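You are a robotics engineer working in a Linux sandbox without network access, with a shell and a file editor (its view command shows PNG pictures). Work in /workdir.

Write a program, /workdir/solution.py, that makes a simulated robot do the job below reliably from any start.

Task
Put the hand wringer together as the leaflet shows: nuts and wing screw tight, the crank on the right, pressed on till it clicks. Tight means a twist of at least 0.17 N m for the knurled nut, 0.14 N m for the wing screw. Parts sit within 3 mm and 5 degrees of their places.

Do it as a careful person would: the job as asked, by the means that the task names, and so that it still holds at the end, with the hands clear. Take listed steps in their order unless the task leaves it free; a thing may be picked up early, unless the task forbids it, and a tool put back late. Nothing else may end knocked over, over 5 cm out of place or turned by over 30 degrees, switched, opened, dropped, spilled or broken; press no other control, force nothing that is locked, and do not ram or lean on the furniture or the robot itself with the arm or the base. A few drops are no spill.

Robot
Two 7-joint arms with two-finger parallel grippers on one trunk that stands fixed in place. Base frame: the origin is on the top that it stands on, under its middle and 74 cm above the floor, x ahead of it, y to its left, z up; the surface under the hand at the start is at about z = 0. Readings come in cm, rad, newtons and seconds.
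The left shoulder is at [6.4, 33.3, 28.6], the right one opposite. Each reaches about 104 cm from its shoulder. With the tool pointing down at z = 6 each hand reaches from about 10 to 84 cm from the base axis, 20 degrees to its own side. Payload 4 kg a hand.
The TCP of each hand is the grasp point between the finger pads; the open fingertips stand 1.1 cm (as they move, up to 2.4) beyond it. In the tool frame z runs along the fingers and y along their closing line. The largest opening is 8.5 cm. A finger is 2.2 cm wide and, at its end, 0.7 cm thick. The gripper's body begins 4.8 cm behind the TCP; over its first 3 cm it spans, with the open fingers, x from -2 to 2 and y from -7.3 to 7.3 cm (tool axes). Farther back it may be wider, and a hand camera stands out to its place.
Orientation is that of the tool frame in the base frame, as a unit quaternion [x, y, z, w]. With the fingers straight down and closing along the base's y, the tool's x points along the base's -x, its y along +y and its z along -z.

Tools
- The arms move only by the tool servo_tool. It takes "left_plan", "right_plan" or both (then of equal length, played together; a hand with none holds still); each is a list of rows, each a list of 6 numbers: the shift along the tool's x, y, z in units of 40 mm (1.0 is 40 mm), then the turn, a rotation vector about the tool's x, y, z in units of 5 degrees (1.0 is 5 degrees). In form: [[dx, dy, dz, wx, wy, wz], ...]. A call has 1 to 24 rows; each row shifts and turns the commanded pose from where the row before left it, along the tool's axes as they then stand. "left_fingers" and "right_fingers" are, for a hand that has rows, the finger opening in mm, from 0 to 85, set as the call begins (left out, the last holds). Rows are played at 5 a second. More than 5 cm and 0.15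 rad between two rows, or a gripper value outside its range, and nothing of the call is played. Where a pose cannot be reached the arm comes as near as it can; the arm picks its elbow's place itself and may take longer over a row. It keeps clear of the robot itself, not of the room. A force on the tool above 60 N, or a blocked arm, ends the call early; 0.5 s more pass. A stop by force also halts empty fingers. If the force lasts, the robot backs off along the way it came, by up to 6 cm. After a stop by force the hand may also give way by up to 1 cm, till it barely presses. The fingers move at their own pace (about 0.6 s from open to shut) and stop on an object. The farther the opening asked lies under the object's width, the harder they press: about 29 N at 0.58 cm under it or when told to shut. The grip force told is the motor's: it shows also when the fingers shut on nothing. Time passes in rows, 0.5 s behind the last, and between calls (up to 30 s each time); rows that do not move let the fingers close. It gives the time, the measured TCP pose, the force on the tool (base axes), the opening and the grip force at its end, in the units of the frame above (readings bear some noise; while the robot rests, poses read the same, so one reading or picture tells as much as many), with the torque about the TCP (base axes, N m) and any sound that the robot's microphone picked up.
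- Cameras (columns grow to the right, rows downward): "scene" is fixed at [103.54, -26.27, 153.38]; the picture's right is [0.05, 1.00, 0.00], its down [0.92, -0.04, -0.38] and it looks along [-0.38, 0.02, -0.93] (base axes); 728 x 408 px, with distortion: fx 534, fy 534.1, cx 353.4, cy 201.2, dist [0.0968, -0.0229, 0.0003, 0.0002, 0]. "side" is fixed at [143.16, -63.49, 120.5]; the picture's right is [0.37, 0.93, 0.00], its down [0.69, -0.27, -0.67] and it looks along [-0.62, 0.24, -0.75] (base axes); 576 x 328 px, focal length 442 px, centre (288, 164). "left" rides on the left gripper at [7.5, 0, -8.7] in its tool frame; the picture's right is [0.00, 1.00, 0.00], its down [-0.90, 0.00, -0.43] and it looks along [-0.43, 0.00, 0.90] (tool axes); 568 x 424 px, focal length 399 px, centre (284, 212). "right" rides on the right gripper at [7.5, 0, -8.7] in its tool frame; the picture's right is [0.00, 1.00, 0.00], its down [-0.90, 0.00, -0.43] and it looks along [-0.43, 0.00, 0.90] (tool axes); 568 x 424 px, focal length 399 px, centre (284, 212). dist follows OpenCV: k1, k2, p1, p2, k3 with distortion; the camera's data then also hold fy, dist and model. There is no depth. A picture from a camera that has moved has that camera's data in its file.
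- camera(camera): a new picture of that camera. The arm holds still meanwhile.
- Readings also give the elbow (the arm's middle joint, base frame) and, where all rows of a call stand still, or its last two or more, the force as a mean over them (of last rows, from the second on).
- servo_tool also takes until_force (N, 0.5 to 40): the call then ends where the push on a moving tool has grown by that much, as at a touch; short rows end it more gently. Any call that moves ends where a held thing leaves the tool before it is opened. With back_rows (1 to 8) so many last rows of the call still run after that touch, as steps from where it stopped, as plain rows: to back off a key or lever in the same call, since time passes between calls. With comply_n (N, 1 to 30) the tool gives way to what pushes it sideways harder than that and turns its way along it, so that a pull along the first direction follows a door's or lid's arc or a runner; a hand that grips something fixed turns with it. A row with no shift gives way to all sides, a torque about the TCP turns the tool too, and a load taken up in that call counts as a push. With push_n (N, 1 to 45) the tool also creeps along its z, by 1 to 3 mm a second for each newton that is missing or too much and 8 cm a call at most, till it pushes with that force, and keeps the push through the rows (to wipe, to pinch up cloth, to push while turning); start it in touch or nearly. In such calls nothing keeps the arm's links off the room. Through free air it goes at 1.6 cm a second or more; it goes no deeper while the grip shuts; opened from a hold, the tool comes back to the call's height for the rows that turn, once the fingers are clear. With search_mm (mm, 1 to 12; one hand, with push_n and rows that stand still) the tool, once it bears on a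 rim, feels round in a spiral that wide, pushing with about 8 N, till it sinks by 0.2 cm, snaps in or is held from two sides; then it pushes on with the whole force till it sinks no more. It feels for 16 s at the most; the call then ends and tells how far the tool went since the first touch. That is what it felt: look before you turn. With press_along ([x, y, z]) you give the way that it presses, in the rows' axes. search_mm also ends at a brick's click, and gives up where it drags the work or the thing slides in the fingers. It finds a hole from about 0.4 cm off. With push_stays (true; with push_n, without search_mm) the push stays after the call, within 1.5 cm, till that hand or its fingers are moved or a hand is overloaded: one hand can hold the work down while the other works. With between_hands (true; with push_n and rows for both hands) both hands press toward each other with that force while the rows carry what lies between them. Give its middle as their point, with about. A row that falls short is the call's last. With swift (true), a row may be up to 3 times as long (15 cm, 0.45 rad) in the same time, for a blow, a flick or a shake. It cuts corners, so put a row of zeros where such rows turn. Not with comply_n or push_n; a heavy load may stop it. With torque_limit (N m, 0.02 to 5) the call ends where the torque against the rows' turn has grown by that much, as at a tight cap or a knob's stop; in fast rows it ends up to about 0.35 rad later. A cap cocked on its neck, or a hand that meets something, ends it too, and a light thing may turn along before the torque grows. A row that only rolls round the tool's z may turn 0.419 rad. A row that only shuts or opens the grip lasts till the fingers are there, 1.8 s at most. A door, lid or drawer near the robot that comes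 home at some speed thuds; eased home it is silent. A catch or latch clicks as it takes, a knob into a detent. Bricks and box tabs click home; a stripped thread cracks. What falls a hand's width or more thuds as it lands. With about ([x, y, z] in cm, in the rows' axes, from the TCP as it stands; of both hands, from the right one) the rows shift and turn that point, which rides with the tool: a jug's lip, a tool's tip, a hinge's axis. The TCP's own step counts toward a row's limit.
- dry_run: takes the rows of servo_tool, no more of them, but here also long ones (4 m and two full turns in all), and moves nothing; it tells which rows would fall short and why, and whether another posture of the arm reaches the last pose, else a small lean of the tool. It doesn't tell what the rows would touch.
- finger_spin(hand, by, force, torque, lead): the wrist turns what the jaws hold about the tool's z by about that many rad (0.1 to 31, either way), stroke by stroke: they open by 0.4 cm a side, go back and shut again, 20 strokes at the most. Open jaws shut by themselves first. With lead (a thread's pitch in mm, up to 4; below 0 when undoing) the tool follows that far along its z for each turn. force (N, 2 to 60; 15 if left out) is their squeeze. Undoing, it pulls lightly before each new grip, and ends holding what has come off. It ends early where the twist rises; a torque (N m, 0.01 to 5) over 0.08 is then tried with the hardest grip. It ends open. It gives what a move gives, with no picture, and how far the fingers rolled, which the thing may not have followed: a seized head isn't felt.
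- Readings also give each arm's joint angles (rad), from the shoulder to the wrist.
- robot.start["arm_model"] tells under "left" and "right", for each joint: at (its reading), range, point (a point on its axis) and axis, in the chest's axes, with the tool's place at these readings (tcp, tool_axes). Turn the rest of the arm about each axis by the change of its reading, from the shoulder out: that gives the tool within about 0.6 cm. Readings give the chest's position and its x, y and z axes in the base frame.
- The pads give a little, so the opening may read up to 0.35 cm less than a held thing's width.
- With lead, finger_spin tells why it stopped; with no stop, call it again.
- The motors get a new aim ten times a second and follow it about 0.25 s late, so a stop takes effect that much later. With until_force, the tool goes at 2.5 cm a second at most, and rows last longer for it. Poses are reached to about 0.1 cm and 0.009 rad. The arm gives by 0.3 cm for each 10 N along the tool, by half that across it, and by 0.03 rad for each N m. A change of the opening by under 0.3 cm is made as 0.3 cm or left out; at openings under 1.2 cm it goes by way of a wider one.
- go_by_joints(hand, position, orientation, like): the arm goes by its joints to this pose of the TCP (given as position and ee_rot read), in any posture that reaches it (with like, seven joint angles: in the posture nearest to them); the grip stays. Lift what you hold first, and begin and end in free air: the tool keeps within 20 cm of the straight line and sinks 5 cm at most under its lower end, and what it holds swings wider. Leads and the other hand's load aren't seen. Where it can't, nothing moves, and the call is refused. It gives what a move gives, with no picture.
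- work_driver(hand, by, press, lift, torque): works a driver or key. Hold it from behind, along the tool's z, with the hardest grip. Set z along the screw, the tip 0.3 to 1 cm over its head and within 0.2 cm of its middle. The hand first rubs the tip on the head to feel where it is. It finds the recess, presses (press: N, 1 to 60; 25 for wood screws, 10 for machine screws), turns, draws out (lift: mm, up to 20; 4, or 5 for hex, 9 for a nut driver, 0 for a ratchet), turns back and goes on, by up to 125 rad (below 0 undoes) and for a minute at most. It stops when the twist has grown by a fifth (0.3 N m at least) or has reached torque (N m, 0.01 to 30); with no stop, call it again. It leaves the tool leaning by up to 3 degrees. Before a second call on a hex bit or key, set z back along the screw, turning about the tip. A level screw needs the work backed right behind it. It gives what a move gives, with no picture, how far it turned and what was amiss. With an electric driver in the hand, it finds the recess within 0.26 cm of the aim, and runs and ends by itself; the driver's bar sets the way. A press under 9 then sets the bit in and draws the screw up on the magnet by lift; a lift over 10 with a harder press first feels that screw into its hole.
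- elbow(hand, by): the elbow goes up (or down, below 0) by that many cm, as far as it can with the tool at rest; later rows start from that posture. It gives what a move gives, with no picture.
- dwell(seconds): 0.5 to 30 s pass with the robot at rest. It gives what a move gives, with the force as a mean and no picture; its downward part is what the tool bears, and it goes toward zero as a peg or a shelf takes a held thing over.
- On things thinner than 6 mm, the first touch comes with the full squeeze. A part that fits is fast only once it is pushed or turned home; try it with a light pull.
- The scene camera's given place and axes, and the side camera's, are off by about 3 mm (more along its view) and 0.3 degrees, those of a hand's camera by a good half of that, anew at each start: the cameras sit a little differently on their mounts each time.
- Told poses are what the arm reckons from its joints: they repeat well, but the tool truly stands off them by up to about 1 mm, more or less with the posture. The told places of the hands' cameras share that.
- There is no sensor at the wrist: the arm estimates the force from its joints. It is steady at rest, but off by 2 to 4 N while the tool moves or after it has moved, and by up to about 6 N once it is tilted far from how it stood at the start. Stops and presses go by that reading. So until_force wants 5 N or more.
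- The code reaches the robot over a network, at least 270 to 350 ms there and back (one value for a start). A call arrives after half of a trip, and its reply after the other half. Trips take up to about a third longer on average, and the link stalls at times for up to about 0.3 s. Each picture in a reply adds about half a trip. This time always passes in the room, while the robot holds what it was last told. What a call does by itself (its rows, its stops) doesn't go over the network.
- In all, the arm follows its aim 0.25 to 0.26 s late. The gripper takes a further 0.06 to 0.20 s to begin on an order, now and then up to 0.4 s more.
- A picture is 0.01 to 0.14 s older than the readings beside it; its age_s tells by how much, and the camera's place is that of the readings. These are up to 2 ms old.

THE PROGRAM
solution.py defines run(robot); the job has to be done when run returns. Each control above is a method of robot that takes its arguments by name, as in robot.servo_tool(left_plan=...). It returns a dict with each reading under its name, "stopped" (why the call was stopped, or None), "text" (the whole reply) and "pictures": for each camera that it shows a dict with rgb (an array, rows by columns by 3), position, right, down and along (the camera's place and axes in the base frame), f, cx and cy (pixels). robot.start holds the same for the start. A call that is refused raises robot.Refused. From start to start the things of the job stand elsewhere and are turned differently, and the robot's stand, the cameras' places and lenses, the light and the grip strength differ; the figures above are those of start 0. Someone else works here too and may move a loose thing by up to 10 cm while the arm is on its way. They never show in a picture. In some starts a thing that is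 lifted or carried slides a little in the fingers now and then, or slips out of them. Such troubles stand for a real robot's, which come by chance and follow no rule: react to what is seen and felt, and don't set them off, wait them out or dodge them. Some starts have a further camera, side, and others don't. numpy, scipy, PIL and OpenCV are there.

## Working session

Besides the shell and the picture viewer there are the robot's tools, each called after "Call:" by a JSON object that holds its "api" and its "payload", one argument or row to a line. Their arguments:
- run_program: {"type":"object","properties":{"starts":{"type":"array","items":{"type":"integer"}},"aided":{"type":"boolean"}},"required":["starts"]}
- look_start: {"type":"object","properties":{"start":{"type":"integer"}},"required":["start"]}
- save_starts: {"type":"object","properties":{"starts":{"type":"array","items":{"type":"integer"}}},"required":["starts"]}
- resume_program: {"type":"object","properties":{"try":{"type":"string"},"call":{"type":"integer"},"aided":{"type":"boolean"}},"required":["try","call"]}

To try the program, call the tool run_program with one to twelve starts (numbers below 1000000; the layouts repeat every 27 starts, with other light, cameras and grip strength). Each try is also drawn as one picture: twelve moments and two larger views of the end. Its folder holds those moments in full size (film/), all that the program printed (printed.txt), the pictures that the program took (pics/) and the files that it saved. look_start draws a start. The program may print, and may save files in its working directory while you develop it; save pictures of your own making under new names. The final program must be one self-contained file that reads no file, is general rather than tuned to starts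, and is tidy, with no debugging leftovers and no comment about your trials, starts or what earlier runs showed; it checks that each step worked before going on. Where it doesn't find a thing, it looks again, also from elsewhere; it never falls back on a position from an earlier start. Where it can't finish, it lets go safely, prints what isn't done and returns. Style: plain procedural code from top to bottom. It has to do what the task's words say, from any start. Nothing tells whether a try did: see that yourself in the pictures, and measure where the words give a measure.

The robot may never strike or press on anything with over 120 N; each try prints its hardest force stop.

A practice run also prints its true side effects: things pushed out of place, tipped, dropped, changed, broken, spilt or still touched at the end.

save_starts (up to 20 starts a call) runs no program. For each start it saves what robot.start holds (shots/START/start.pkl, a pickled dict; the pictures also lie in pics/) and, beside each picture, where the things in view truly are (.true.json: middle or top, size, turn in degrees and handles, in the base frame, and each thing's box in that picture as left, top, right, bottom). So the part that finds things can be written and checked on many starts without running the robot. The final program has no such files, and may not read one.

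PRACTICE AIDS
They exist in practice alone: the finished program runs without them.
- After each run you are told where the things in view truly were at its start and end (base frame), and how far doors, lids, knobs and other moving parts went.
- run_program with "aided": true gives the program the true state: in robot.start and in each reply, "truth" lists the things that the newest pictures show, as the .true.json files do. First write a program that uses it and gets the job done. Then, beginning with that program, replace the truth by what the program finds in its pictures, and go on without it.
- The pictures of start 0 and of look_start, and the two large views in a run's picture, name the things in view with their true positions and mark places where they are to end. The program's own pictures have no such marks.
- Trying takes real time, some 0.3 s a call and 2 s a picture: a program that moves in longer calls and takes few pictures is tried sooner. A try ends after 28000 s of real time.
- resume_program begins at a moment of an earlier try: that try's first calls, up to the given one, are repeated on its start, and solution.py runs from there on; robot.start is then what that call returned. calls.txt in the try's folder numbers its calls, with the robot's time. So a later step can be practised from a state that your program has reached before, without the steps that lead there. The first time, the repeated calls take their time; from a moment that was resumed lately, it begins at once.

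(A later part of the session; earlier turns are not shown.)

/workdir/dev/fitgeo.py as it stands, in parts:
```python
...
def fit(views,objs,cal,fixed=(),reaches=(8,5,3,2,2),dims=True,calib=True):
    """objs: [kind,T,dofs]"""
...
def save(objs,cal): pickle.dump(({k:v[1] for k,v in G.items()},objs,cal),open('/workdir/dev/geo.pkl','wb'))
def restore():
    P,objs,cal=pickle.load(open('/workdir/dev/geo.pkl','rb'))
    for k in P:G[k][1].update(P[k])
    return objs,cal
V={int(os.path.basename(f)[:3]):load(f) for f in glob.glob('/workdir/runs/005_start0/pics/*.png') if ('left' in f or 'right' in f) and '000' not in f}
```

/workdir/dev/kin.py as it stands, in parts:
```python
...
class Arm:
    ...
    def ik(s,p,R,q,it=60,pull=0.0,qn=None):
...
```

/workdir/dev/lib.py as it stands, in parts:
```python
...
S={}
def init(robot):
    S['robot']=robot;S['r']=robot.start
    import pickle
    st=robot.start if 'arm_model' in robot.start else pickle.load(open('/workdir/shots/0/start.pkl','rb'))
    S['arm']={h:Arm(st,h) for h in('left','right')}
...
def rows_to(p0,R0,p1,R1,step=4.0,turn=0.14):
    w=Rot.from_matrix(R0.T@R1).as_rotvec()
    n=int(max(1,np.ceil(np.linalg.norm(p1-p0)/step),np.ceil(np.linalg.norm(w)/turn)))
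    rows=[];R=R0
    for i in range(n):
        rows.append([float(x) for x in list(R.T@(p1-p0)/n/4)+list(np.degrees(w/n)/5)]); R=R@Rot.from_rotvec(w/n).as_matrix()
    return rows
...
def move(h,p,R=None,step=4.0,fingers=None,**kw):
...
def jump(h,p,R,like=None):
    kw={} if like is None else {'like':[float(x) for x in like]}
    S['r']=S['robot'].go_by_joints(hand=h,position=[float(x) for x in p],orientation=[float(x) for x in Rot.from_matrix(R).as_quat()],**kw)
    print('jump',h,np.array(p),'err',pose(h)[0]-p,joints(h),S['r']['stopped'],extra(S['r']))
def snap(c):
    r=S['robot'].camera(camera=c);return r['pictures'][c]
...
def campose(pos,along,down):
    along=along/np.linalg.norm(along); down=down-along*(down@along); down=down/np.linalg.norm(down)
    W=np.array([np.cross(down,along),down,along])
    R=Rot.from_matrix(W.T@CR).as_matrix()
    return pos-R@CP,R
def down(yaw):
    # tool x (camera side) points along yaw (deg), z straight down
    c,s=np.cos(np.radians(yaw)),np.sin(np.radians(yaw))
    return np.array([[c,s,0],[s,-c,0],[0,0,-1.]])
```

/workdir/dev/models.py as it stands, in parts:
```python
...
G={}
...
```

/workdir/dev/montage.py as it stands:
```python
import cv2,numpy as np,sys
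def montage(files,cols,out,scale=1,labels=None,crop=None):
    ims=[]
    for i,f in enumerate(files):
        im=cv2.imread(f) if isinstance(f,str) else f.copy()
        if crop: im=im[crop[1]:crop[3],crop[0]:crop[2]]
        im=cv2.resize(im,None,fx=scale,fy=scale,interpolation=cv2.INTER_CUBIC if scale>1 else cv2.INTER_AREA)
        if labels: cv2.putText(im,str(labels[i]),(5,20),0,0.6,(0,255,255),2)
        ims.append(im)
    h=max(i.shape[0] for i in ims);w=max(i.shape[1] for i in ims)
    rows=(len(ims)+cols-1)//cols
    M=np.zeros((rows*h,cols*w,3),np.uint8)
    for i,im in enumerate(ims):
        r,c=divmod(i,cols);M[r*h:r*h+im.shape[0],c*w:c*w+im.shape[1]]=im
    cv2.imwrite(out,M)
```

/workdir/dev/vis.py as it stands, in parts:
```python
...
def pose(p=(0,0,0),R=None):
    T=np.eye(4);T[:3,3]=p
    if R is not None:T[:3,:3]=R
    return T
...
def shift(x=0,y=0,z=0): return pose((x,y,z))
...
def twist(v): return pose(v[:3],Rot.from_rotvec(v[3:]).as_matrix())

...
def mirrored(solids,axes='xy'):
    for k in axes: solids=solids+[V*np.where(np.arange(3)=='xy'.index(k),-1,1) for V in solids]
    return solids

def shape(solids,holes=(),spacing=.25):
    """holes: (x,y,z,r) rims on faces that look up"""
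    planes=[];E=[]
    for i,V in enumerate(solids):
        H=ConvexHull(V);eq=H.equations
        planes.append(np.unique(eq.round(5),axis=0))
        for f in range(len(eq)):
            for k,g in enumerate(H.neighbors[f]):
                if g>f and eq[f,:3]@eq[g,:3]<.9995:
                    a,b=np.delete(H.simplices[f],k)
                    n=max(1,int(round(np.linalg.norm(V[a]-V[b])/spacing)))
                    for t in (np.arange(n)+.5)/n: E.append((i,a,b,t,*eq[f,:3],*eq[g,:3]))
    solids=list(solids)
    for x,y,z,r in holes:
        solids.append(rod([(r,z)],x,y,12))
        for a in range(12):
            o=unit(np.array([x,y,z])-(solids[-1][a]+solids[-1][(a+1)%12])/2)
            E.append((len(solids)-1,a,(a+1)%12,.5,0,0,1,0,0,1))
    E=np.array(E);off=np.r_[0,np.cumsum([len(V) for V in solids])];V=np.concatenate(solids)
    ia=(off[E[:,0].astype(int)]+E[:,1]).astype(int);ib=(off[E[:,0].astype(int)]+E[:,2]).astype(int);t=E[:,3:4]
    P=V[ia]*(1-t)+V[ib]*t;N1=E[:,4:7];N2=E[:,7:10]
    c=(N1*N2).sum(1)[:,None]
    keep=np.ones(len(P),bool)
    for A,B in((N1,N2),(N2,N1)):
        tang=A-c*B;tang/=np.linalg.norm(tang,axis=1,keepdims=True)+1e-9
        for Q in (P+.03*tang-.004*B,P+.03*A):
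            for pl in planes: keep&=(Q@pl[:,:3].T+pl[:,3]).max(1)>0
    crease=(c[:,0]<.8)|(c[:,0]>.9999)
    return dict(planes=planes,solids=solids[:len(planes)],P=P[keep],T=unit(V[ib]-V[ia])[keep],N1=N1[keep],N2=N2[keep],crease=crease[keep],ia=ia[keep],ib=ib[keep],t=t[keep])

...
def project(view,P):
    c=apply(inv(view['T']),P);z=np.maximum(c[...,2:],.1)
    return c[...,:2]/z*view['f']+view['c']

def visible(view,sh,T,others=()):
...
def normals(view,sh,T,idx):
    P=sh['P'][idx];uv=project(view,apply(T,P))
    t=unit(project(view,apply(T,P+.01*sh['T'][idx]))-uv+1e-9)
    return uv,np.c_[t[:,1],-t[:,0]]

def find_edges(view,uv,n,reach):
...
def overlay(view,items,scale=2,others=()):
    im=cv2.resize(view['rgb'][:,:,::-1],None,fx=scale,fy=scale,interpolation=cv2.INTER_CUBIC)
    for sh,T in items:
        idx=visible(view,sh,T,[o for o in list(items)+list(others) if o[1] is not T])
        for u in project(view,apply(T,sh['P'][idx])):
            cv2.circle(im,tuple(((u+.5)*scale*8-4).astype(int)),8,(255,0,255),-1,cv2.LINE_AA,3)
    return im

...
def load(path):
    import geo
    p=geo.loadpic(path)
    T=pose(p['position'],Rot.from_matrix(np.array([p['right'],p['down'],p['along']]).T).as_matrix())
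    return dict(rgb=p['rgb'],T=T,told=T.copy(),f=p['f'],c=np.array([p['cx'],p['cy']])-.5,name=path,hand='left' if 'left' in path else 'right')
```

View /workdir/v/a.png

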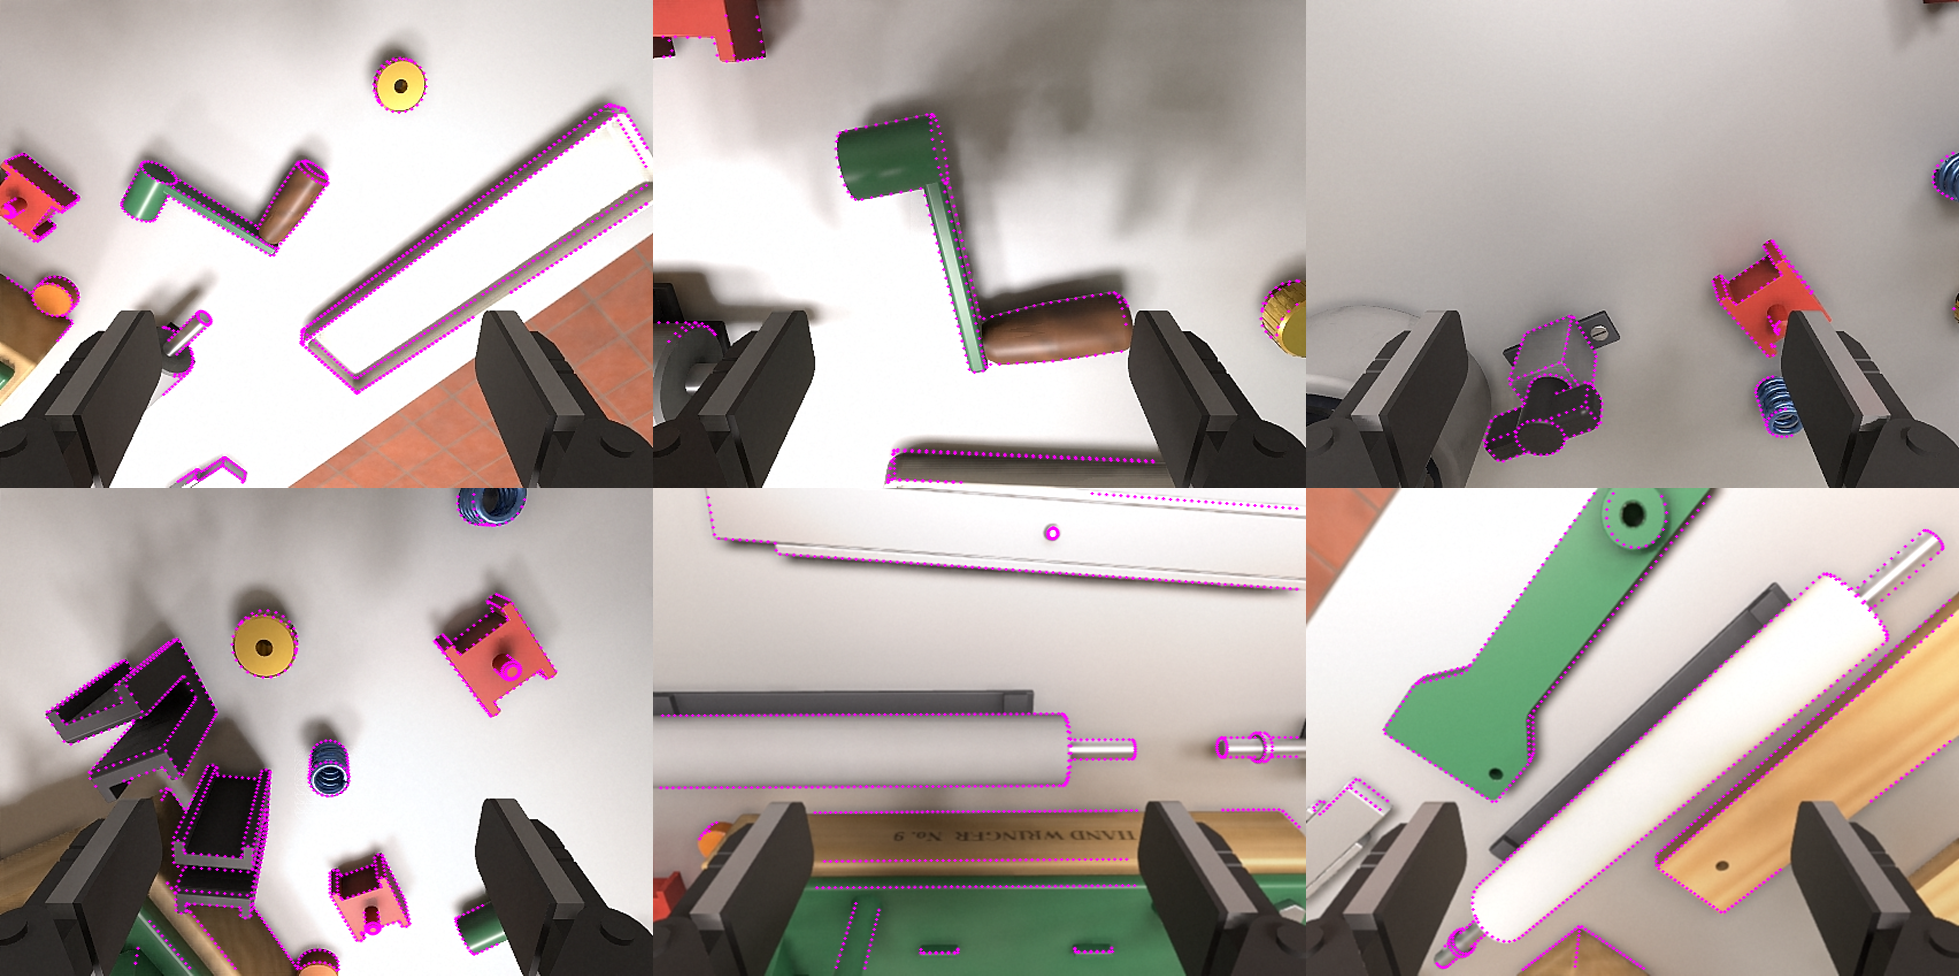

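```bash
cd /workdir; sed -i 's/    crease=(c\[:,0\]<.8)|(c\[:,0\]>.9999)/    keep|=c[:,0]>.9999\n    crease=(c[:,0]<.8)|(c[:,0]>.9999)/' dev/vis.py
python3 - <<'E'
import sys; sys.path.insert(0,'/workdir/dev')
from fitgeo import *
objs,cal=restore()
objs=[o for o in objs if o[0]!='fingers']
G['nut'][1].update(h=1.6);G['pad'][1].update(h=1.0);G['block'][1].update(t=3.0,h=1.8);G['spring'][1].update(h=2.2);G['bearing'][1].update(h=5.65);G['board'][1].update(h=1.1);G['topbar'][1].update(t=2.0,h=1.2)
G['pan'][1].update(l=11.,w=2.9,h=1.6,f=.2,t=.2)
for k in('pz','cz','nz','tz','sz','bz','wz','lz'):G['frame'][1][k]+=.12
G['frame'][1].update(plz=5.3,lv0=3.05,lv1=3.35,lz=5.9)
cal['left'][2]-=.14;cal['right'][2]-=.14
vs=list(V.values())+[load('runs/005_start0/pics/000_left.png'),load('runs/005_start0/pics/000_right.png')]
fit(vs,objs,cal,fixed=[('nut','h'),('pad','h'),('block','t'),('spring','h'),('bearing','h'),('board','h'),('topbar','t'),'pan'],reaches=(4,3,2,2,1.5))
save(objs,cal)
def c(f,x,y,w=200,h=170,s=3): 
    im=cv2.imread(f);x=max(0,min(568-w,x-w//2));y=max(0,min(424-h,y-h//2));return cv2.resize(im[y:y+h,x:x+w],None,fx=s,fy=s,interpolation=cv2.INTER_CUBIC)
d='runs/005_start0/pics/'
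montage([c(d+'030_left.png',100,340),c(d+'063_left.png',300,150),c(d+'063_left.png',290,120,100,85,6),c(d+'089_right.png',265,290,100,85,6),c(d+'084_right.png',352,255,100,85,6),c(d+'122_right.png',60,300)],3,'v/a.png',1)
E
```

```text
4 38953 0.41
3 38319 0.38
2 38359 0.35
2 38380 0.34
1.5 38352 0.32
bar l=14.47 w0=1.14 w1=1.61 u=11.90 h=0.85 r=0.22 t=0.92
bearing u=1.45 u0=1.07 v0=1.23 v1=1.78 h=5.65 sz=1.40 s0=0.54 s1=0.57
block u=1.46 u0=1.06 v0=1.25 v1=1.79 h=1.78 r=0.35 t=3.00
board l=10.05 w=2.60 h=1.10 u=7.56 r=0.33
crank r=0.98 l=2.61 a0=2.00 a1=2.58 al=7.55 aw=0.60 arm=6.81 h0=0.76 h1=0.96 h2=0.98 hm=4.61 hl=7.50
frame pu0=12.04 pu1=13.98 pv0=1.32 pv1=3.07 plz=5.41 pz=20.47 pch=0.48 pcu=-0.00 pcv=0.24 fv=4.18 fz=8.84 lu0=3.06 lu1=4.98 lv0=3.07 lv1=3.42 lz=6.00 cr=0.59 cz=10.14 cu=7.51 cv=6.21 nr=0.29 nz=11.52 bz=5.98 bu=13.50 bv=5.80 sz=7.86 eu0=11.18 ev=1.18 sr=0.30 tz=22.73 su=13.00 sv=2.25 wu=15.93 wv=7.97 wz=4.25 plu=15.14 plv=7.34
holder a=1.18 h=3.15
long r=1.81 l=11.36 s=0.49 e0=14.72 e1=16.73 cr=0.73 c0=14.68 c1=15.00
nut r0=0.82 z=0.59 r=1.22 h=1.60 b=0.33
pad r=1.16 h=1.00
pan l=11.00 w=2.90 h=1.60 f=0.20 t=0.20
short r=1.80 l=11.35 s=0.49 e0=14.76 e1=14.75
spring r=0.84 h=2.20
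topbar u0=9.55 u1=11.56 l=14.54 w0=1.60 w1=3.09 h=1.10 r=1.17 t=2.00 b=0.41 su=13.01 sv=2.24 sr=0.34
wing r=0.86 h=2.38 t=0.53 w=2.07 z0=1.06 z1=2.25
frame [ 39.59 -31.16   0.  ] [  0.     0.   134.86]
bearing [ 22.19 -22.14   0.  ] [  0.    0.  104.3]
bearing [ 17.71 -26.54   0.  ] [  0.     0.   131.28]
block [ 25.16 -14.11   0.  ] [  0.     0.   134.06]
block [ 11.47 -14.38   0.  ] [  0.     0.   149.79]
spring [ 18.48 -18.84   0.  ] [0. 0. 0.]
spring [  6.52 -17.33   0.  ] [0. 0. 0.]
pad [ 31.79 -14.56   0.  ] [0. 0. 0.]
nut [ 14.13 -23.12   0.  ] [0. 0. 0.]
nut [19.2   5.86  0.  ] [0. 0. 0.]
crank [25.83 -8.17  0.99] [-179.76   -0.55  145.72]
holder [ 5.72 -7.03  0.  ] [  0.     0.   134.33]
wing [ 5.79 -7.05  3.  ] [  0.     0.   135.86]
long [ 68.02 -40.95   2.12] [  0.     0.   134.89]
short [ 42.6  -15.46   2.18] [  0.     0.   134.77]
board [ 67.65 -50.13   0.  ] [  0.     0.   137.84]
board [ 61.47 -60.41   0.  ] [  0.    0.  143.3]
topbar [ 79.39 -40.33   0.  ] [  0.     0.   139.39]
bar [ 56.86 -15.78   0.  ] [  0.     0.   130.87]
pan [29.35 10.62  0.  ] [  0.     0.   131.55]
{'left': array([ 0.23,  0.04, -0.12, -0.05, -0.02,  0.11]), 'right': array([ 0.13, -0.1 ,  0.29, -0.27, -0.06,  0.28])}
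```

View /workdir/v/a.png

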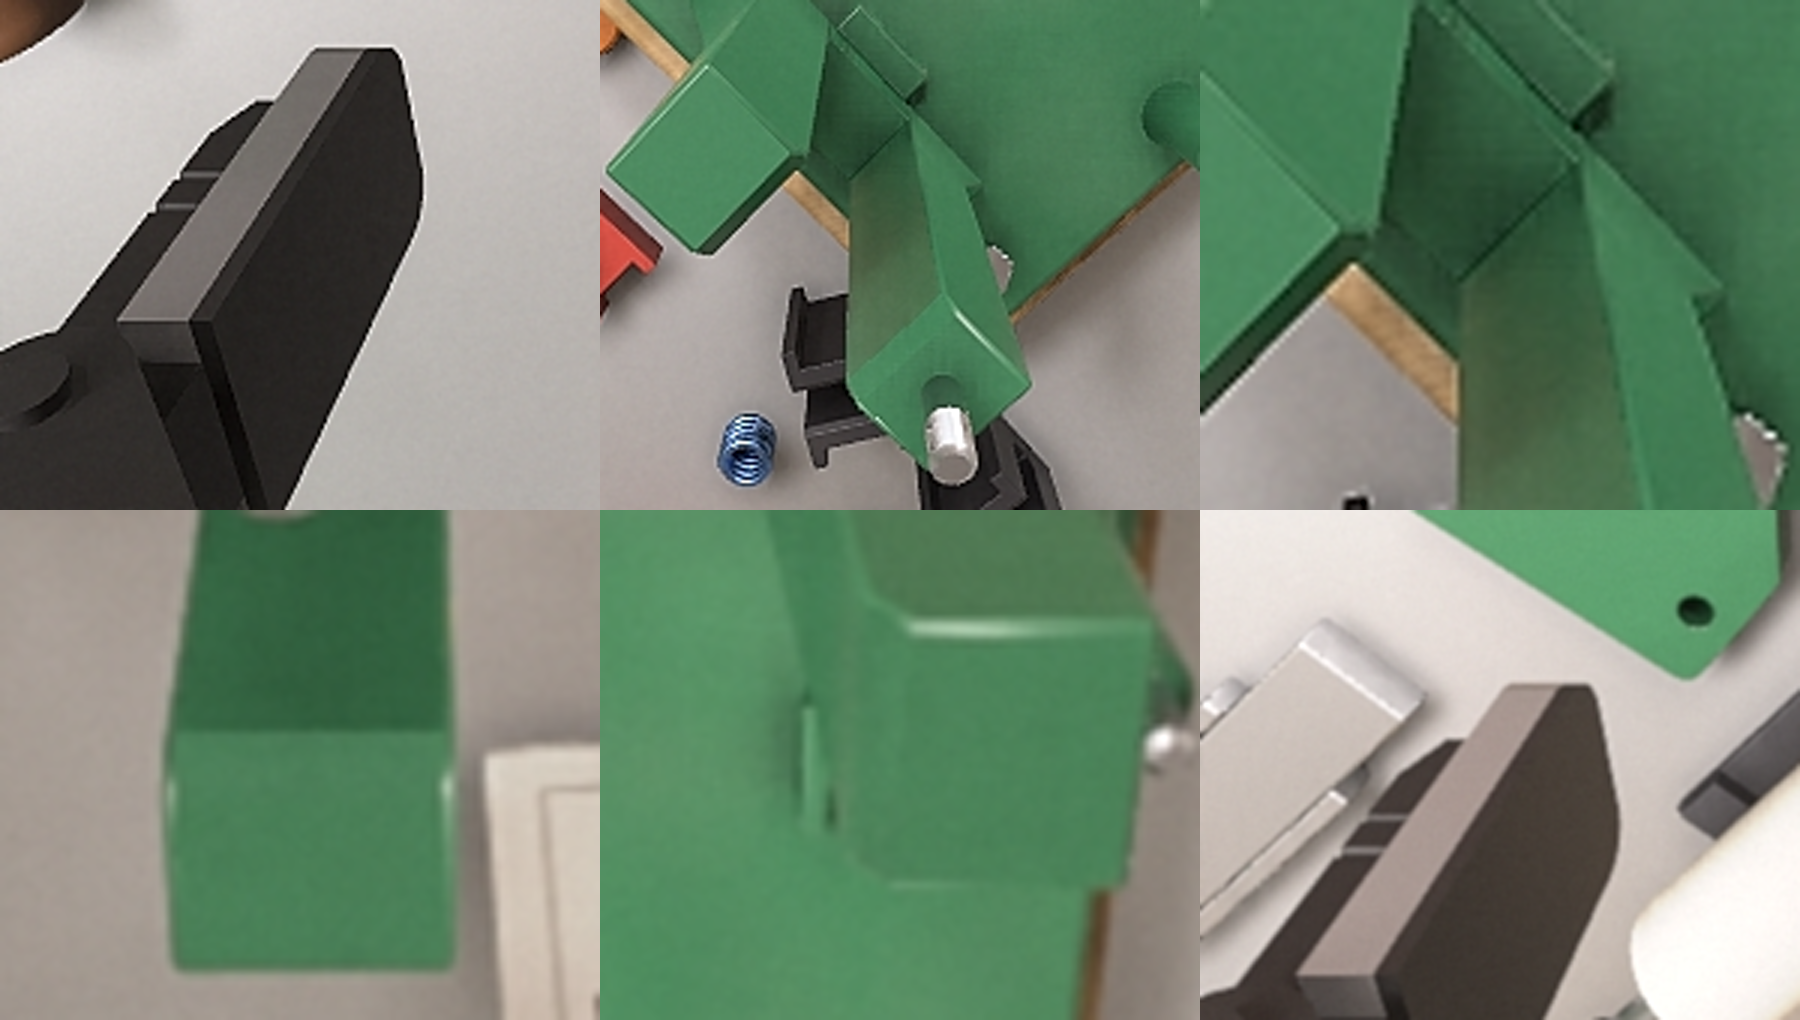

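```bash
cd /workdir; cat > dev/fitfing.py <<'E'
import sys; sys.path.insert(0,'/workdir/dev')
from fitgeo import *
import pickle
def pad(p):
    x,y,t,z0,z1,r=p
    a=np.radians([0,22.5,45,67.5,90])
    pr=[(x,z0)]+list(zip(x-r+r*np.cos(a),z1-r+r*np.sin(a)))
    return mirrored([np.array([[s*u,yy,w] for u,w in pr for s in(1,-1) for yy in(y,y+t)])],'y')
views=[]
for s in range(27):
    d=pickle.load(open(f'shots/{s}/start.pkl','rb'))
    for h in('left','right'):
        q=d['pictures'][h]
        T=pose(q['position'],Rot.from_matrix(np.array([q['right'],q['down'],q['along']]).T).as_matrix())
        tool=pose(d[h+'_position'],Rot.from_quat(d[h+'_ee_rot']).as_matrix())
        views.append(dict(rgb=q['rgb'],f=q['f'],c=np.array([q['cx'],q['cy']])-.5,M=inv(tool)@T,w=d[h+'_width'],x=np.zeros(6)))
M=np.array([np.r_[(inv(MOUNT)@v['M'])[:3,3],np.degrees(Rot.from_matrix((inv(MOUNT)@v['M'])[:3,:3]).as_rotvec())] for v in views])
print('told mount',M.mean(0),M.std(0),set(v['w'] for v in views))
p=np.array([1.1,4.265,.7,-2.65,1.1,.3])
for it,reach in enumerate((12,10,8,6,4,3,2,2,2)):
    sh=shape(pad(p),spacing=.12);A=[];b=[]
    for i,v in enumerate(views):
        v['T']=v['M']@twist(v['x']);I=np.eye(4)
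        idx=visible(v,sh,I)
        idx=idx[(sh['P'][idx,1].__abs__()<p[1]+.3)|(sh['P'][idx,0]>.9)]
        uv,n=normals(v,sh,I,idx);d,w=find_edges(v,uv,n,reach);w=w/np.sqrt(1+(d/(reach/3))**2)
        def f(p,x):
            Vv=np.concatenate(pad(p));t=sh['t'][idx];X=Vv[sh['ia'][idx]]*(1-t)+Vv[sh['ib'][idx]]*t
            return (project(dict(v,T=v['M']@twist(x)),X)*n).sum(1)
        f0=f(p,v['x']);J=np.zeros((len(idx),6+6*len(views)))
        for k in range(6):
            e=np.eye(6)[k]*1e-4;J[:,k]=(f(p+e,v['x'])-f0)/1e-4;J[:,6+6*i+k]=(f(p,v['x']+e)-f0)/1e-4
        A.append((J*w[:,None]).T@(J*w[:,None]));b.append(J.T@(w*w*d));v['res']=np.median(np.abs(d[w>0]))
    pr=np.r_[np.ones(6)*(1 if it>1 else 1e6),np.tile(1/np.array([.17,.17,.25,.003,.003,.003])**2*4,len(views))]
    x0=np.r_[np.zeros(6),np.concatenate([v['x'] for v in views])]
    dx=np.linalg.solve(sum(A)+np.diag(pr),sum(b)-pr*x0)
    p=p+dx[:6]
    for i,v in enumerate(views):v['x']=v['x']+dx[6+6*i:12+6*i]
    X=np.array([v['x'] for v in views])*[1,1,1,57.3,57.3,57.3]
    print(reach,p.round(3),X.mean(0),X.std(0),np.median([v['res'] for v in views]),max(v['res'] for v in views))
print(X[:2]);np.set_printoptions(precision=3);print(p)
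for v in views: v['T']=v['M']@twist(v['x'])
montage([overlay(v,[(shape(pad(p),spacing=.12),np.eye(4))],3)[780:,:500] for v in views[:4]],4,'v/a.png')
E
python3 dev/fitfing.py
```

```text
told mount [ 0.    0.01 -0.03  0.02  0.    0.  ] [0.03 0.03 0.02 0.06 0.07 0.05] {8.53, 8.52, 8.51, 8.5}
12 [ 1.11  4.27  0.69 -2.64  1.09  0.31] [-0.01  0.05  0.04  0.13 -0.02 -0.02] [0.03 0.05 0.09 0.09 0.19 0.12] 3.529125733766705 8.065504521131516
10 [ 1.12  4.27  0.68 -2.64  1.09  0.32] [-0.01  0.05  0.05  0.1  -0.02 -0.03] [0.06 0.07 0.14 0.06 0.17 0.11] 2.125071883201599 6.394009359180927
8 [ 1.17  4.31  0.6  -2.65  1.19  0.71] [-0.01  0.    0.   -0.07 -0.01 -0.02] [0.08 0.09 0.17 0.06 0.12 0.1 ] 1.8684144914150238 3.5922438018023968
6 [ 1.2   4.31  0.54 -2.66  1.23  0.82] [-0.01  0.    0.   -0.07 -0.01 -0.  ] [0.09 0.1  0.19 0.04 0.07 0.08] 1.0819462509825826 2.635580524802208
4 [ 1.21  4.32  0.52 -2.65  1.27  0.89] [-0.01  0.    0.   -0.01 -0.    0.  ] [0.1  0.11 0.2  0.04 0.05 0.07] 0.6126975864171982 1.20332620292902
3 [ 1.22  4.33  0.51 -2.67  1.29  0.92] [-0.01  0.    0.    0.01 -0.    0.  ] [0.1  0.11 0.21 0.03 0.05 0.06] 0.45534015633165836 0.7731906026601791
2 [ 1.22  4.33  0.5  -2.71  1.3   0.94] [-0.01  0.    0.    0.01 -0.   -0.  ] [0.11 0.11 0.21 0.03 0.05 0.06] 0.26056166365742683 0.40044309943914413
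2 [ 1.22  4.33  0.5  -2.72  1.29  0.94] [-0.01  0.    0.01  0.01 -0.   -0.  ] [0.1  0.11 0.21 0.03 0.05 0.07] 0.19099393486976624 0.30414149165153503
2 [ 1.22  4.33  0.5  -2.73  1.29  0.94] [-0.01  0.    0.01  0.01 -0.   -0.  ] [0.1  0.11 0.21 0.03 0.05 0.07] 0.1625071056187153 0.27903905510902405
[[ 0.2   0.   -0.08 -0.    0.1  -0.  ]
 [ 0.09  0.05  0.36  0.01  0.07  0.11]]
[ 1.224  4.329  0.5   -2.728  1.294  0.94 ]
```

View /workdir/v/a.png

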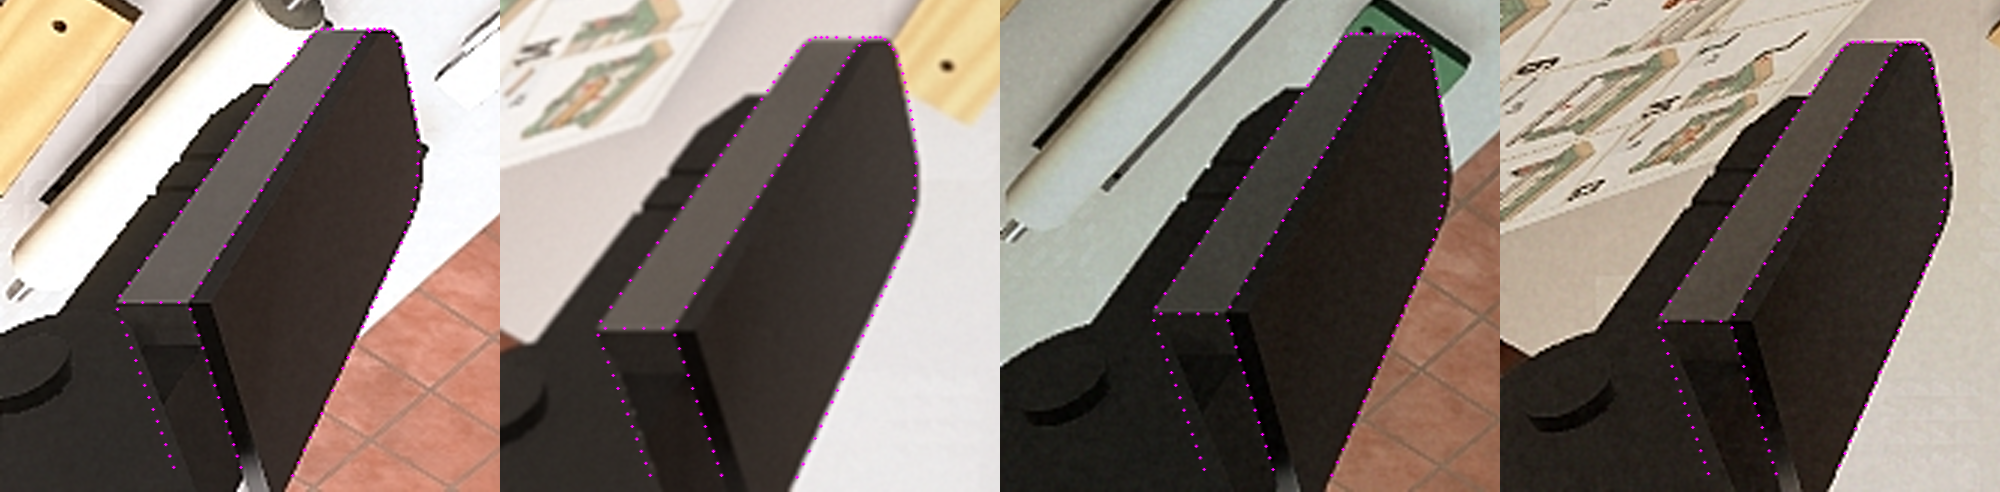

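```bash
cd /workdir; python3 - <<'E'
s=open('dev/fitfing.py').read()
s=s.replace("""    return mirrored([np.array([[s*u,yy,w] for u,w in pr for s in(1,-1) for yy in(y,y+t)])],'y')""",
"""    return mirrored([np.array([[s*(u-k),yy,w] for u,w in pr for s in(1,-1) for yy in ys]) for k,ys in((.01,(4.265,y)),(0,(y,y+t)))],'y')""")
s=s.replace("p=np.array([1.1,4.265,.7,-2.65,1.1,.3])","p=np.array([1.11,4.39,.5,-2.65,1.1,.6])\nfor v in views: v['M']=MOUNT@shift(0,.01,-.03)")
s=s.replace("idx=idx[(sh['P'][idx,1].__abs__()<p[1]+.3)|(sh['P'][idx,0]>.9)]","Q=sh['P'][idx];idx=idx[((np.abs(Q[:,1])<4.27)&(Q[:,2]>-2.4)&((Q[:,0]<.8)))|((np.abs(Q[:,1])>4.27)&(Q[:,0]>.95))]")
s=s.replace("(12,10,8,6,4,3,2,2,2)","(14,12,10,8,6,4,3,2,2,2,2)")
open('dev/fitfing.py','w').write(s)
E
python3 dev/fitfing.py | tail -5
```

```text
2 [ 1.1   4.42  0.51 -2.64  1.09  0.48] [-0.01  0.01  0.01  0.01 -0.   -0.01] [0.09 0.09 0.21 0.02 0.04 0.06] 0.09924639202654362 0.7081516534090042
2 [ 1.1   4.42  0.51 -2.64  1.09  0.48] [-0.01  0.01  0.01  0.01 -0.   -0.01] [0.09 0.09 0.21 0.02 0.04 0.06] 0.09671995230019093 0.5194026418030262
[[ 0.21  0.04 -0.11 -0.01  0.04 -0.03]
 [ 0.09  0.02  0.31  0.    0.06  0.07]]
[ 1.098  4.419  0.507 -2.641  1.094  0.476]
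```

```bash
cd /workdir
cat > solution.py <<'E'
import sys; sys.path.insert(0,'/workdir/dev')
from lib import *
def grip(h,w):
    S['r']=S['robot'].servo_tool(**{h+'_plan':[[0]*6]*3,h+'_fingers':w});print(S['r'][h+'_width'],S['r'][h+'_finger_force'],S['r']['clock'])
def dry(h,p,R):
    r=S['robot'].dry_run(**{h+'_plan':rows_to(*pose(h),np.array(p,float),R,100,10)});print('dry',h,p,R[:,2],R[:,0],r['text'],[k for k in r])
def run(robot):
    sys.stdout=open('log.txt','w')
    init(robot)
    move('left',[35,25,40])
    jump('right',[58,-16,14],down(90),[.3,.6,0,1.4,0,1.2,-1])
    p,R=campose(np.array([58,26,26.]),np.array([0,-1,0.]),np.array([1,0,0.]))
    best=None
    for dn in ([1,0,0.],[-1,0,0.],[0,0,1.],[0,0,-1.]):
        p,R=campose(np.array([58,22,24.]),np.array([0,-1,0.]),np.array(dn))
        q,ok=S['arm']['left'].ik(p,R,[0,.5,0,1.5,0,1.2,0],200,.03);print(q,ok)
        if ok and best is None: best=p,R,q
    jump('left',*best)
    snap('left');grip('right',52);snap('left');grip('right',20);snap('left')
    move('right',[58,-16,14],down(0));snap('left');snap('side');grip('right',85)
    for i in range(6):
        S['r']=robot.servo_tool(right_plan=[[0]*6]);print(pose('right')[0])
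    for i in range(4):
        S['r']=robot.servo_tool(right_plan=[[.01,0,0,0,0,0]]);print(pose('right')[0])
    move('right',[45,-45,40]);move('right',[26,-52,45],down(-45))
    jump('left',[25,0,30],down(-45),[1,.5,0,1.5,0,1.2,0])
    for yaw in (-45,45,0):
        for tilt in (0,10,20):
            dry('left',[5.8,-7,6],Rot.from_rotvec([0,np.radians(tilt),0]).as_matrix()@down(yaw))
    move('left',[16,-7,20],down(45))
    for yaw in (-45,45,0): dry('left',[5.8,-7,6],down(yaw))
    for p in ([9,-23,2],[1.5,-20,2],[19,-37,5],[12,-26,2],[1,-12,2],[10,1,2]):
        for yaw in (45,90): dry('left',p,down(yaw))
    move('left',[10,-8,20],down(45));snap('side');snap('scene')
    move('left',[30,25,40])
    move('right',[30,-22,40],down(45))
    for p in ([30.4,-22,15],[30.4,-22,25],[5.8,-7,6],[5.8,-7,15]):
        dry('right',p,down(45))
    sys.stdout.flush()
E
```

```text
(no output)
```

Call:
{"api": "run_program", "payload": {
  "starts": [0]
}}

```text
start 0: the program ran to its end; ended at 88 s after 59 calls; force stops 0; side effects: none; picture: runs/006_start0/film.png
truly, at the start (base frame, cm): drip pan middle [29.6, 10.6, 0.8], turned 131.0 degrees; bearing block middle [22.1, -22.1, 2.8], turned 104.0 degrees; bearing block middle [17.7, -26.6, 2.8], turned 131.0 degrees; long roller middle [67.3, -40.2, 2.2], turned -135.0 degrees; short roller middle [42.6, -15.4, 2.2], turned -135.0 degrees; pressure block middle [25.1, -14.1, 1.5], turned 134.0 degrees; pressure block middle [11.4, -14.4, 1.5], turned 150.0 degrees; coil spring middle [18.4, -18.8, 1.1], turned 100.0 degrees; coil spring middle [6.5, -17.4, 1.1], turned 159.0 degrees; pressure bar middle [56.9, -15.7, 0.8], turned 131.0 degrees; thrust pad middle [31.7, -14.6, 0.5],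 turned 167.0 degrees; top bar middle [79.4, -40.2, 1.0], turned 140.0 degrees; feed board middle [67.7, -50.0, 0.6], turned 138.0 degrees; feed board middle [61.5, -60.3, 0.6], turned 144.0 degrees; knurled nut middle [14.1, -23.1, 0.8], turned 156.0 degrees; knurled nut middle [19.1, 5.8, 0.8], turned 148.0 degrees
truly, at the end (base frame, cm): drip pan middle [29.6, 10.6, 0.8], turned 131.0 degrees; bearing block middle [22.1, -22.1, 2.8], turned 104.0 degrees; bearing block middle [17.7, -26.6, 2.8], turned 131.0 degrees; long roller middle [67.3, -40.2, 2.2], turned -135.0 degrees; short roller middle [42.6, -15.4, 2.2], turned -135.0 degrees; pressure block middle [25.1, -14.1, 1.5], turned 134.0 degrees; pressure block middle [11.4, -14.4, 1.5], turned 150.0 degrees; coil spring middle [18.4, -18.8, 1.1], turned 100.0 degrees; coil spring middle [6.5, -17.4, 1.1], turned 159.0 degrees; pressure bar middle [56.9, -15.7, 0.8], turned 131.0 degrees; thrust pad middle [31.7, -14.6, 0.5], turned 167.0 degrees; top bar middle [79.4, -40.2, 1.0], turned 140.0 degrees; feed board middle [67.7, -50.0, 0.6], turned 138.0 degrees; feed board middle [61.5, -60.3, 0.6], turned 144.0 degrees; knurled nut middle [14.1, -23.1, 0.8], turned 156.0 degrees; knurled nut middle [19.1, 5.8, 0.8], turned 148.0 degrees
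```

```bash
cd /workdir; sed 's/[a-z]* joints allow.*//' runs/006_start0/log.txt | cut -c1-270; python3 - <<'E'
import sys; sys.path.insert(0,'/workdir/dev')
from montage import *
import glob,os
fs=sorted(glob.glob('runs/006_start0/pics/*_left.png'))[1:]
montage(fs+sorted(glob.glob('runs/006_start0/pics/*_side.png'))[1:],3,'v/a.png',1.15)
print(fs)
E
```

```text
move left [35. 25. 40.] err [ 0.04 -0.08 -0.02] [0. 0. 0.] F [0.2, -0.6, -1.4] w 8.53 0.0 q [ 0.51 -0.04  0.23  1.6   0.01  1.58  2.86] None 
jump right [ 58 -16  14] err [-10.08 -18.92   4.84] [ 0.03  0.73 -0.35  1.43  0.56  1.58 -0.5 ] stopped (right hand): the arm was blocked (hand on something outside); the commanded pose is now the measured one stops so far: 1 | stopped (right hand): the arm was blocked 
[-0.21  1.37 -0.44  0.72 -0.94  1.88 -2.67] True
[-0.49  0.96 -0.45  2.13 -1.77  1.19  1.55] True
[-0.34  0.77 -0.39  1.52 -0.95  1.19 -1.02] True
[-0.71  1.95 -1.41  1.39 -0.34  1.04  2.15] True
jump left [61.03 10.92 24.  ] err [-0.01  0.06 -0.01] [-0.21  1.36 -0.4   0.73 -0.97  1.89 -2.66] None stops so far: 1
5.67 14.0 33.9
2.73 21.5 40.6
move right [ 58. -16.  14.] err [ -9.54 -20.88   7.06] [-32.81  20.32  -1.05] F [-3.0, -4.2, 6.1] w 2.13 3.0 q [ 0.02  0.73 -0.37  1.39  0.62  1.66 -0.53] stopped in row 4 (right hand): the arm was blocked (hand on something outside); the commanded pose is now the measu
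8.48 0.1 46.2
[ 48.46 -36.9   21.08]
[ 48.46 -36.9   21.08]
[ 48.46 -36.9   21.08]
[ 48.46 -36.9   21.08]
[ 48.46 -36.9   21.08]
[ 48.46 -36.9   21.08]
[ 48.5  -36.73  20.86]
[ 48.49 -36.76  20.84]
[ 48.58 -36.75  20.83]
[ 48.57 -36.76  20.83]
move right [ 45. -45.  40.] err [ 0.14 -0.06  0.03] [0.51 0.15 0.11] F [-0.3, 0.0, -1.4] w 8.48 0.1 q [-0.14  0.47 -0.37  1.18  0.66  1.97 -0.13] None 
move right [ 26. -52.  45.] err [ 0.   -0.04  0.06] [-0.19 -0.17 -0.03] F [0.7, 1.3, -0.9] w 8.48 0.0 q [-0.75 -0.08  0.01  1.48  0.    1.74 -0.02] None 
jump left [25  0 30] err [0.04 0.   0.04] [ 0.87  0.2  -0.21  1.66  0.04  1.28 -0.3 ] None stops so far: 2
dry left [5.8, -7, 6] [ 0.  0. -1.] [ 0.71 -0.71  0.  ] every row is in reach ['stopped', 'text', 'every row is in reach', 'pictures']
dry left [5.8, -7, 6] [-0.17  0.   -0.98] [ 0.7  -0.71 -0.12] every row is in reach ['stopped', 'text', 'every row is in reach', 'pictures']
dry left [5.8, -7, 6] [-0.34  0.   -0.94] [ 0.66 -0.71 -0.24] every row is in reach ['stopped', 'text', 'every row is in reach', 'pictures']
dry left [5.8, -7, 6] [ 0.  0. -1.] [0.71 0.71 0.  ] left hand would fall short: row 1 (row 1: the arm would meet the robot's body; short by 1.6 cm and 0.07 rad; no clear posture reaches the last pose from here; it does with the tool turned by [0.192, 0.192, 0.0] rad ab
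dry left [5.8, -7, 6] [-0.17  0.   -0.98] [ 0.7   0.71 -0.12] left hand would fall short: row 1 (row 1: the arm would meet the robot's body; short by 0.5 cm and 0.017 rad; no clear posture reaches the last pose from here; it does with the tool turned by [0.175, 0.192, -
dry left [5.8, -7, 6] [-0.34  0.   -0.94] [ 0.66  0.71 -0.24] every row is in reach ['stopped', 'text', 'every row is in reach', 'pictures']
dry left [5.8, -7, 6] [ 0.  0. -1.] [1. 0. 0.] every row is in reach ['stopped', 'text', 'every row is in reach', 'pictures']
dry left [5.8, -7, 6] [-0.17  0.   -0.98] [ 0.98  0.   -0.17] every row is in reach ['stopped', 'text', 'every row is in reach', 'pictures']
dry left [5.8, -7, 6] [-0.34  0.   -0.94] [ 0.94  0.   -0.34] every row is in reach ['stopped', 'text', 'every row is in reach', 'pictures']
move left [16. -7. 20.] err [-0.02 -0.04 -0.07] [0.11 0.04 0.03] F [1.4, 0.4, 0.3] w 8.53 0.1 q [ 1.34  0.36  0.02  1.78 -0.01  1.   -2.1 ] None 
dry left [5.8, -7, 6] [ 0.  0. -1.] [ 0.71 -0.71  0.  ] every row is in reach ['stopped', 'text', 'every row is in reach', 'pictures']
dry left [5.8, -7, 6] [ 0.  0. -1.] [0.71 0.71 0.  ] left hand would fall short: row 1 (row 1: the arm would meet the robot's body; short by 1.5 cm and 0.0 rad; no clear posture reaches the last pose from here; it does with the tool turned by [0.192, 0.192, 0.0] rad abo
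dry left [5.8, -7, 6] [ 0.  0. -1.] [1. 0. 0.] every row is in reach ['stopped', 'text', 'every row is in reach', 'pictures']
dry left [9, -23, 2] [ 0.  0. -1.] [0.71 0.71 0.  ] every row is in reach ['stopped', 'text', 'every row is in reach', 'pictures']
dry left [9, -23, 2] [ 0.  0. -1.] [0. 1. 0.] left hand would fall short: row 1 (row 1: the arm would meet the other arm; short by 0.7 cm and 0.017 rad; no clear posture reaches the last pose from here; it does with the tool turned by [0.0, 0.262, 0.0] rad about the bas
dry left [1.5, -20, 2] [ 0.  0. -1.] [0.71 0.71 0.  ] every row is in reach ['stopped', 'text', 'every row is in reach', 'pictures']
dry left [1.5, -20, 2] [ 0.  0. -1.] [0. 1. 0.] every row is in reach ['stopped', 'text', 'every row is in reach', 'pictures']
dry left [19, -37, 5] [ 0.  0. -1.] [0.71 0.71 0.  ] every row is in reach ['stopped', 'text', 'every row is in reach', 'pictures']
dry left [19, -37, 5] [ 0.  0. -1.] [0. 1. 0.] left hand would fall short: row 1 (row 1: the arm would meet the robot's body; short by 7.8 cm and 0.175 rad; another posture of the arm reaches the last pose) ['stopped', 'text', 'left hand would fall short', 'pictures']
dry left [12, -26, 2] [ 0.  0. -1.] [0.71 0.71 0.  ] left hand would fall short: row 1 (row 1: the arm would meet the other arm; short by 2.9 cm and 0.0 rad; no clear posture reaches the last pose from here; it does with the tool turned by [-0.262, 0.0, 0.0] rad about t
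dry left [12, -26, 2] [ 0.  0. -1.] [0. 1. 0.] left hand would fall short: row 1 (row 1: the arm would meet the other arm; short by 3.0 cm and 0.087 rad; no clear posture reaches the last pose from here; it does with the tool turned by [0.0, 0.262, 0.0] rad about the ba
dry left [1, -12, 2] [ 0.  0. -1.] [0.71 0.71 0.  ] every row is in reach ['stopped', 'text', 'every row is in reach', 'pictures']
dry left [1, -12, 2] [ 0.  0. -1.] [0. 1. 0.] every row is in reach ['stopped', 'text', 'every row is in reach', 'pictures']
dry left [10, 1, 2] [ 0.  0. -1.] [0.71 0.71 0.  ] every row is in reach ['stopped', 'text', 'every row is in reach', 'pictures']
dry left [10, 1, 2] [ 0.  0. -1.] [0. 1. 0.] left hand would fall short: row 1 (row 1: the arm would meet the robot's body; short by 3.4 cm and 0.122 rad; no clear posture reaches the last pose from here) ['stopped', 'text', 'left hand would fall short', 'pictures']
move left [10. -8. 20.] err [-0.08  0.06  0.04] [ 0.04 -0.11 -0.23] F [1.7, 0.3, -0.5] w 8.53 0.1 q [ 1.47  0.36 -0.01  1.78  0.    1.   -2.26] None 
move left [30. 25. 40.] err [-0.03  0.17 -0.15] [-0.24  0.27 -0.  ] F [-0.4, -0.3, -1.2] w 8.53 0.0 q [ 0.98 -0.19  0.53  1.71  0.09  1.6  -1.24] None 
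move right [ 30. -22.  40.] err [-0.01  0.07 -0.01] [-0.09  0.21  0.18] F [-3.0, -1.2, -0.3] w 8.48 0.2 q [-0.22 -0.12 -0.55  1.66 -0.07  1.6   0.47] None 
dry right [30.4, -22, 15] [ 0.  0. -1.] [0.71 0.71 0.  ] every row is in reach ['stopped', 'text', 'every row is in reach', 'pictures']
dry right [30.4, -22, 25] [ 0.  0. -1.] [0.71 0.71 0.  ] every row is in reach ['stopped', 'text', 'every row is in reach', 'pictures']
dry right [5.8, -7, 6] [ 0.  0. -1.] [0.71 0.71 0.  ] right hand would fall short: row 1 (row 1: the arm would meet the robot's body; short by 1.4 cm and 0.0 rad; no clear posture reaches the last pose from here; it does with the tool turned by [0.0, 0.262, 0.0] rad abo
dry right [5.8, -7, 15] [ 0.  0. -1.] [0.71 0.71 0.  ] every row is in reach ['stopped', 'text', 'every row is in reach', 'pictures']
['runs/006_start0/pics/006_left.png', 'runs/006_start0/pics/009_left.png', 'runs/006_start0/pics/012_left.png', 'runs/006_start0/pics/014_left.png']
```

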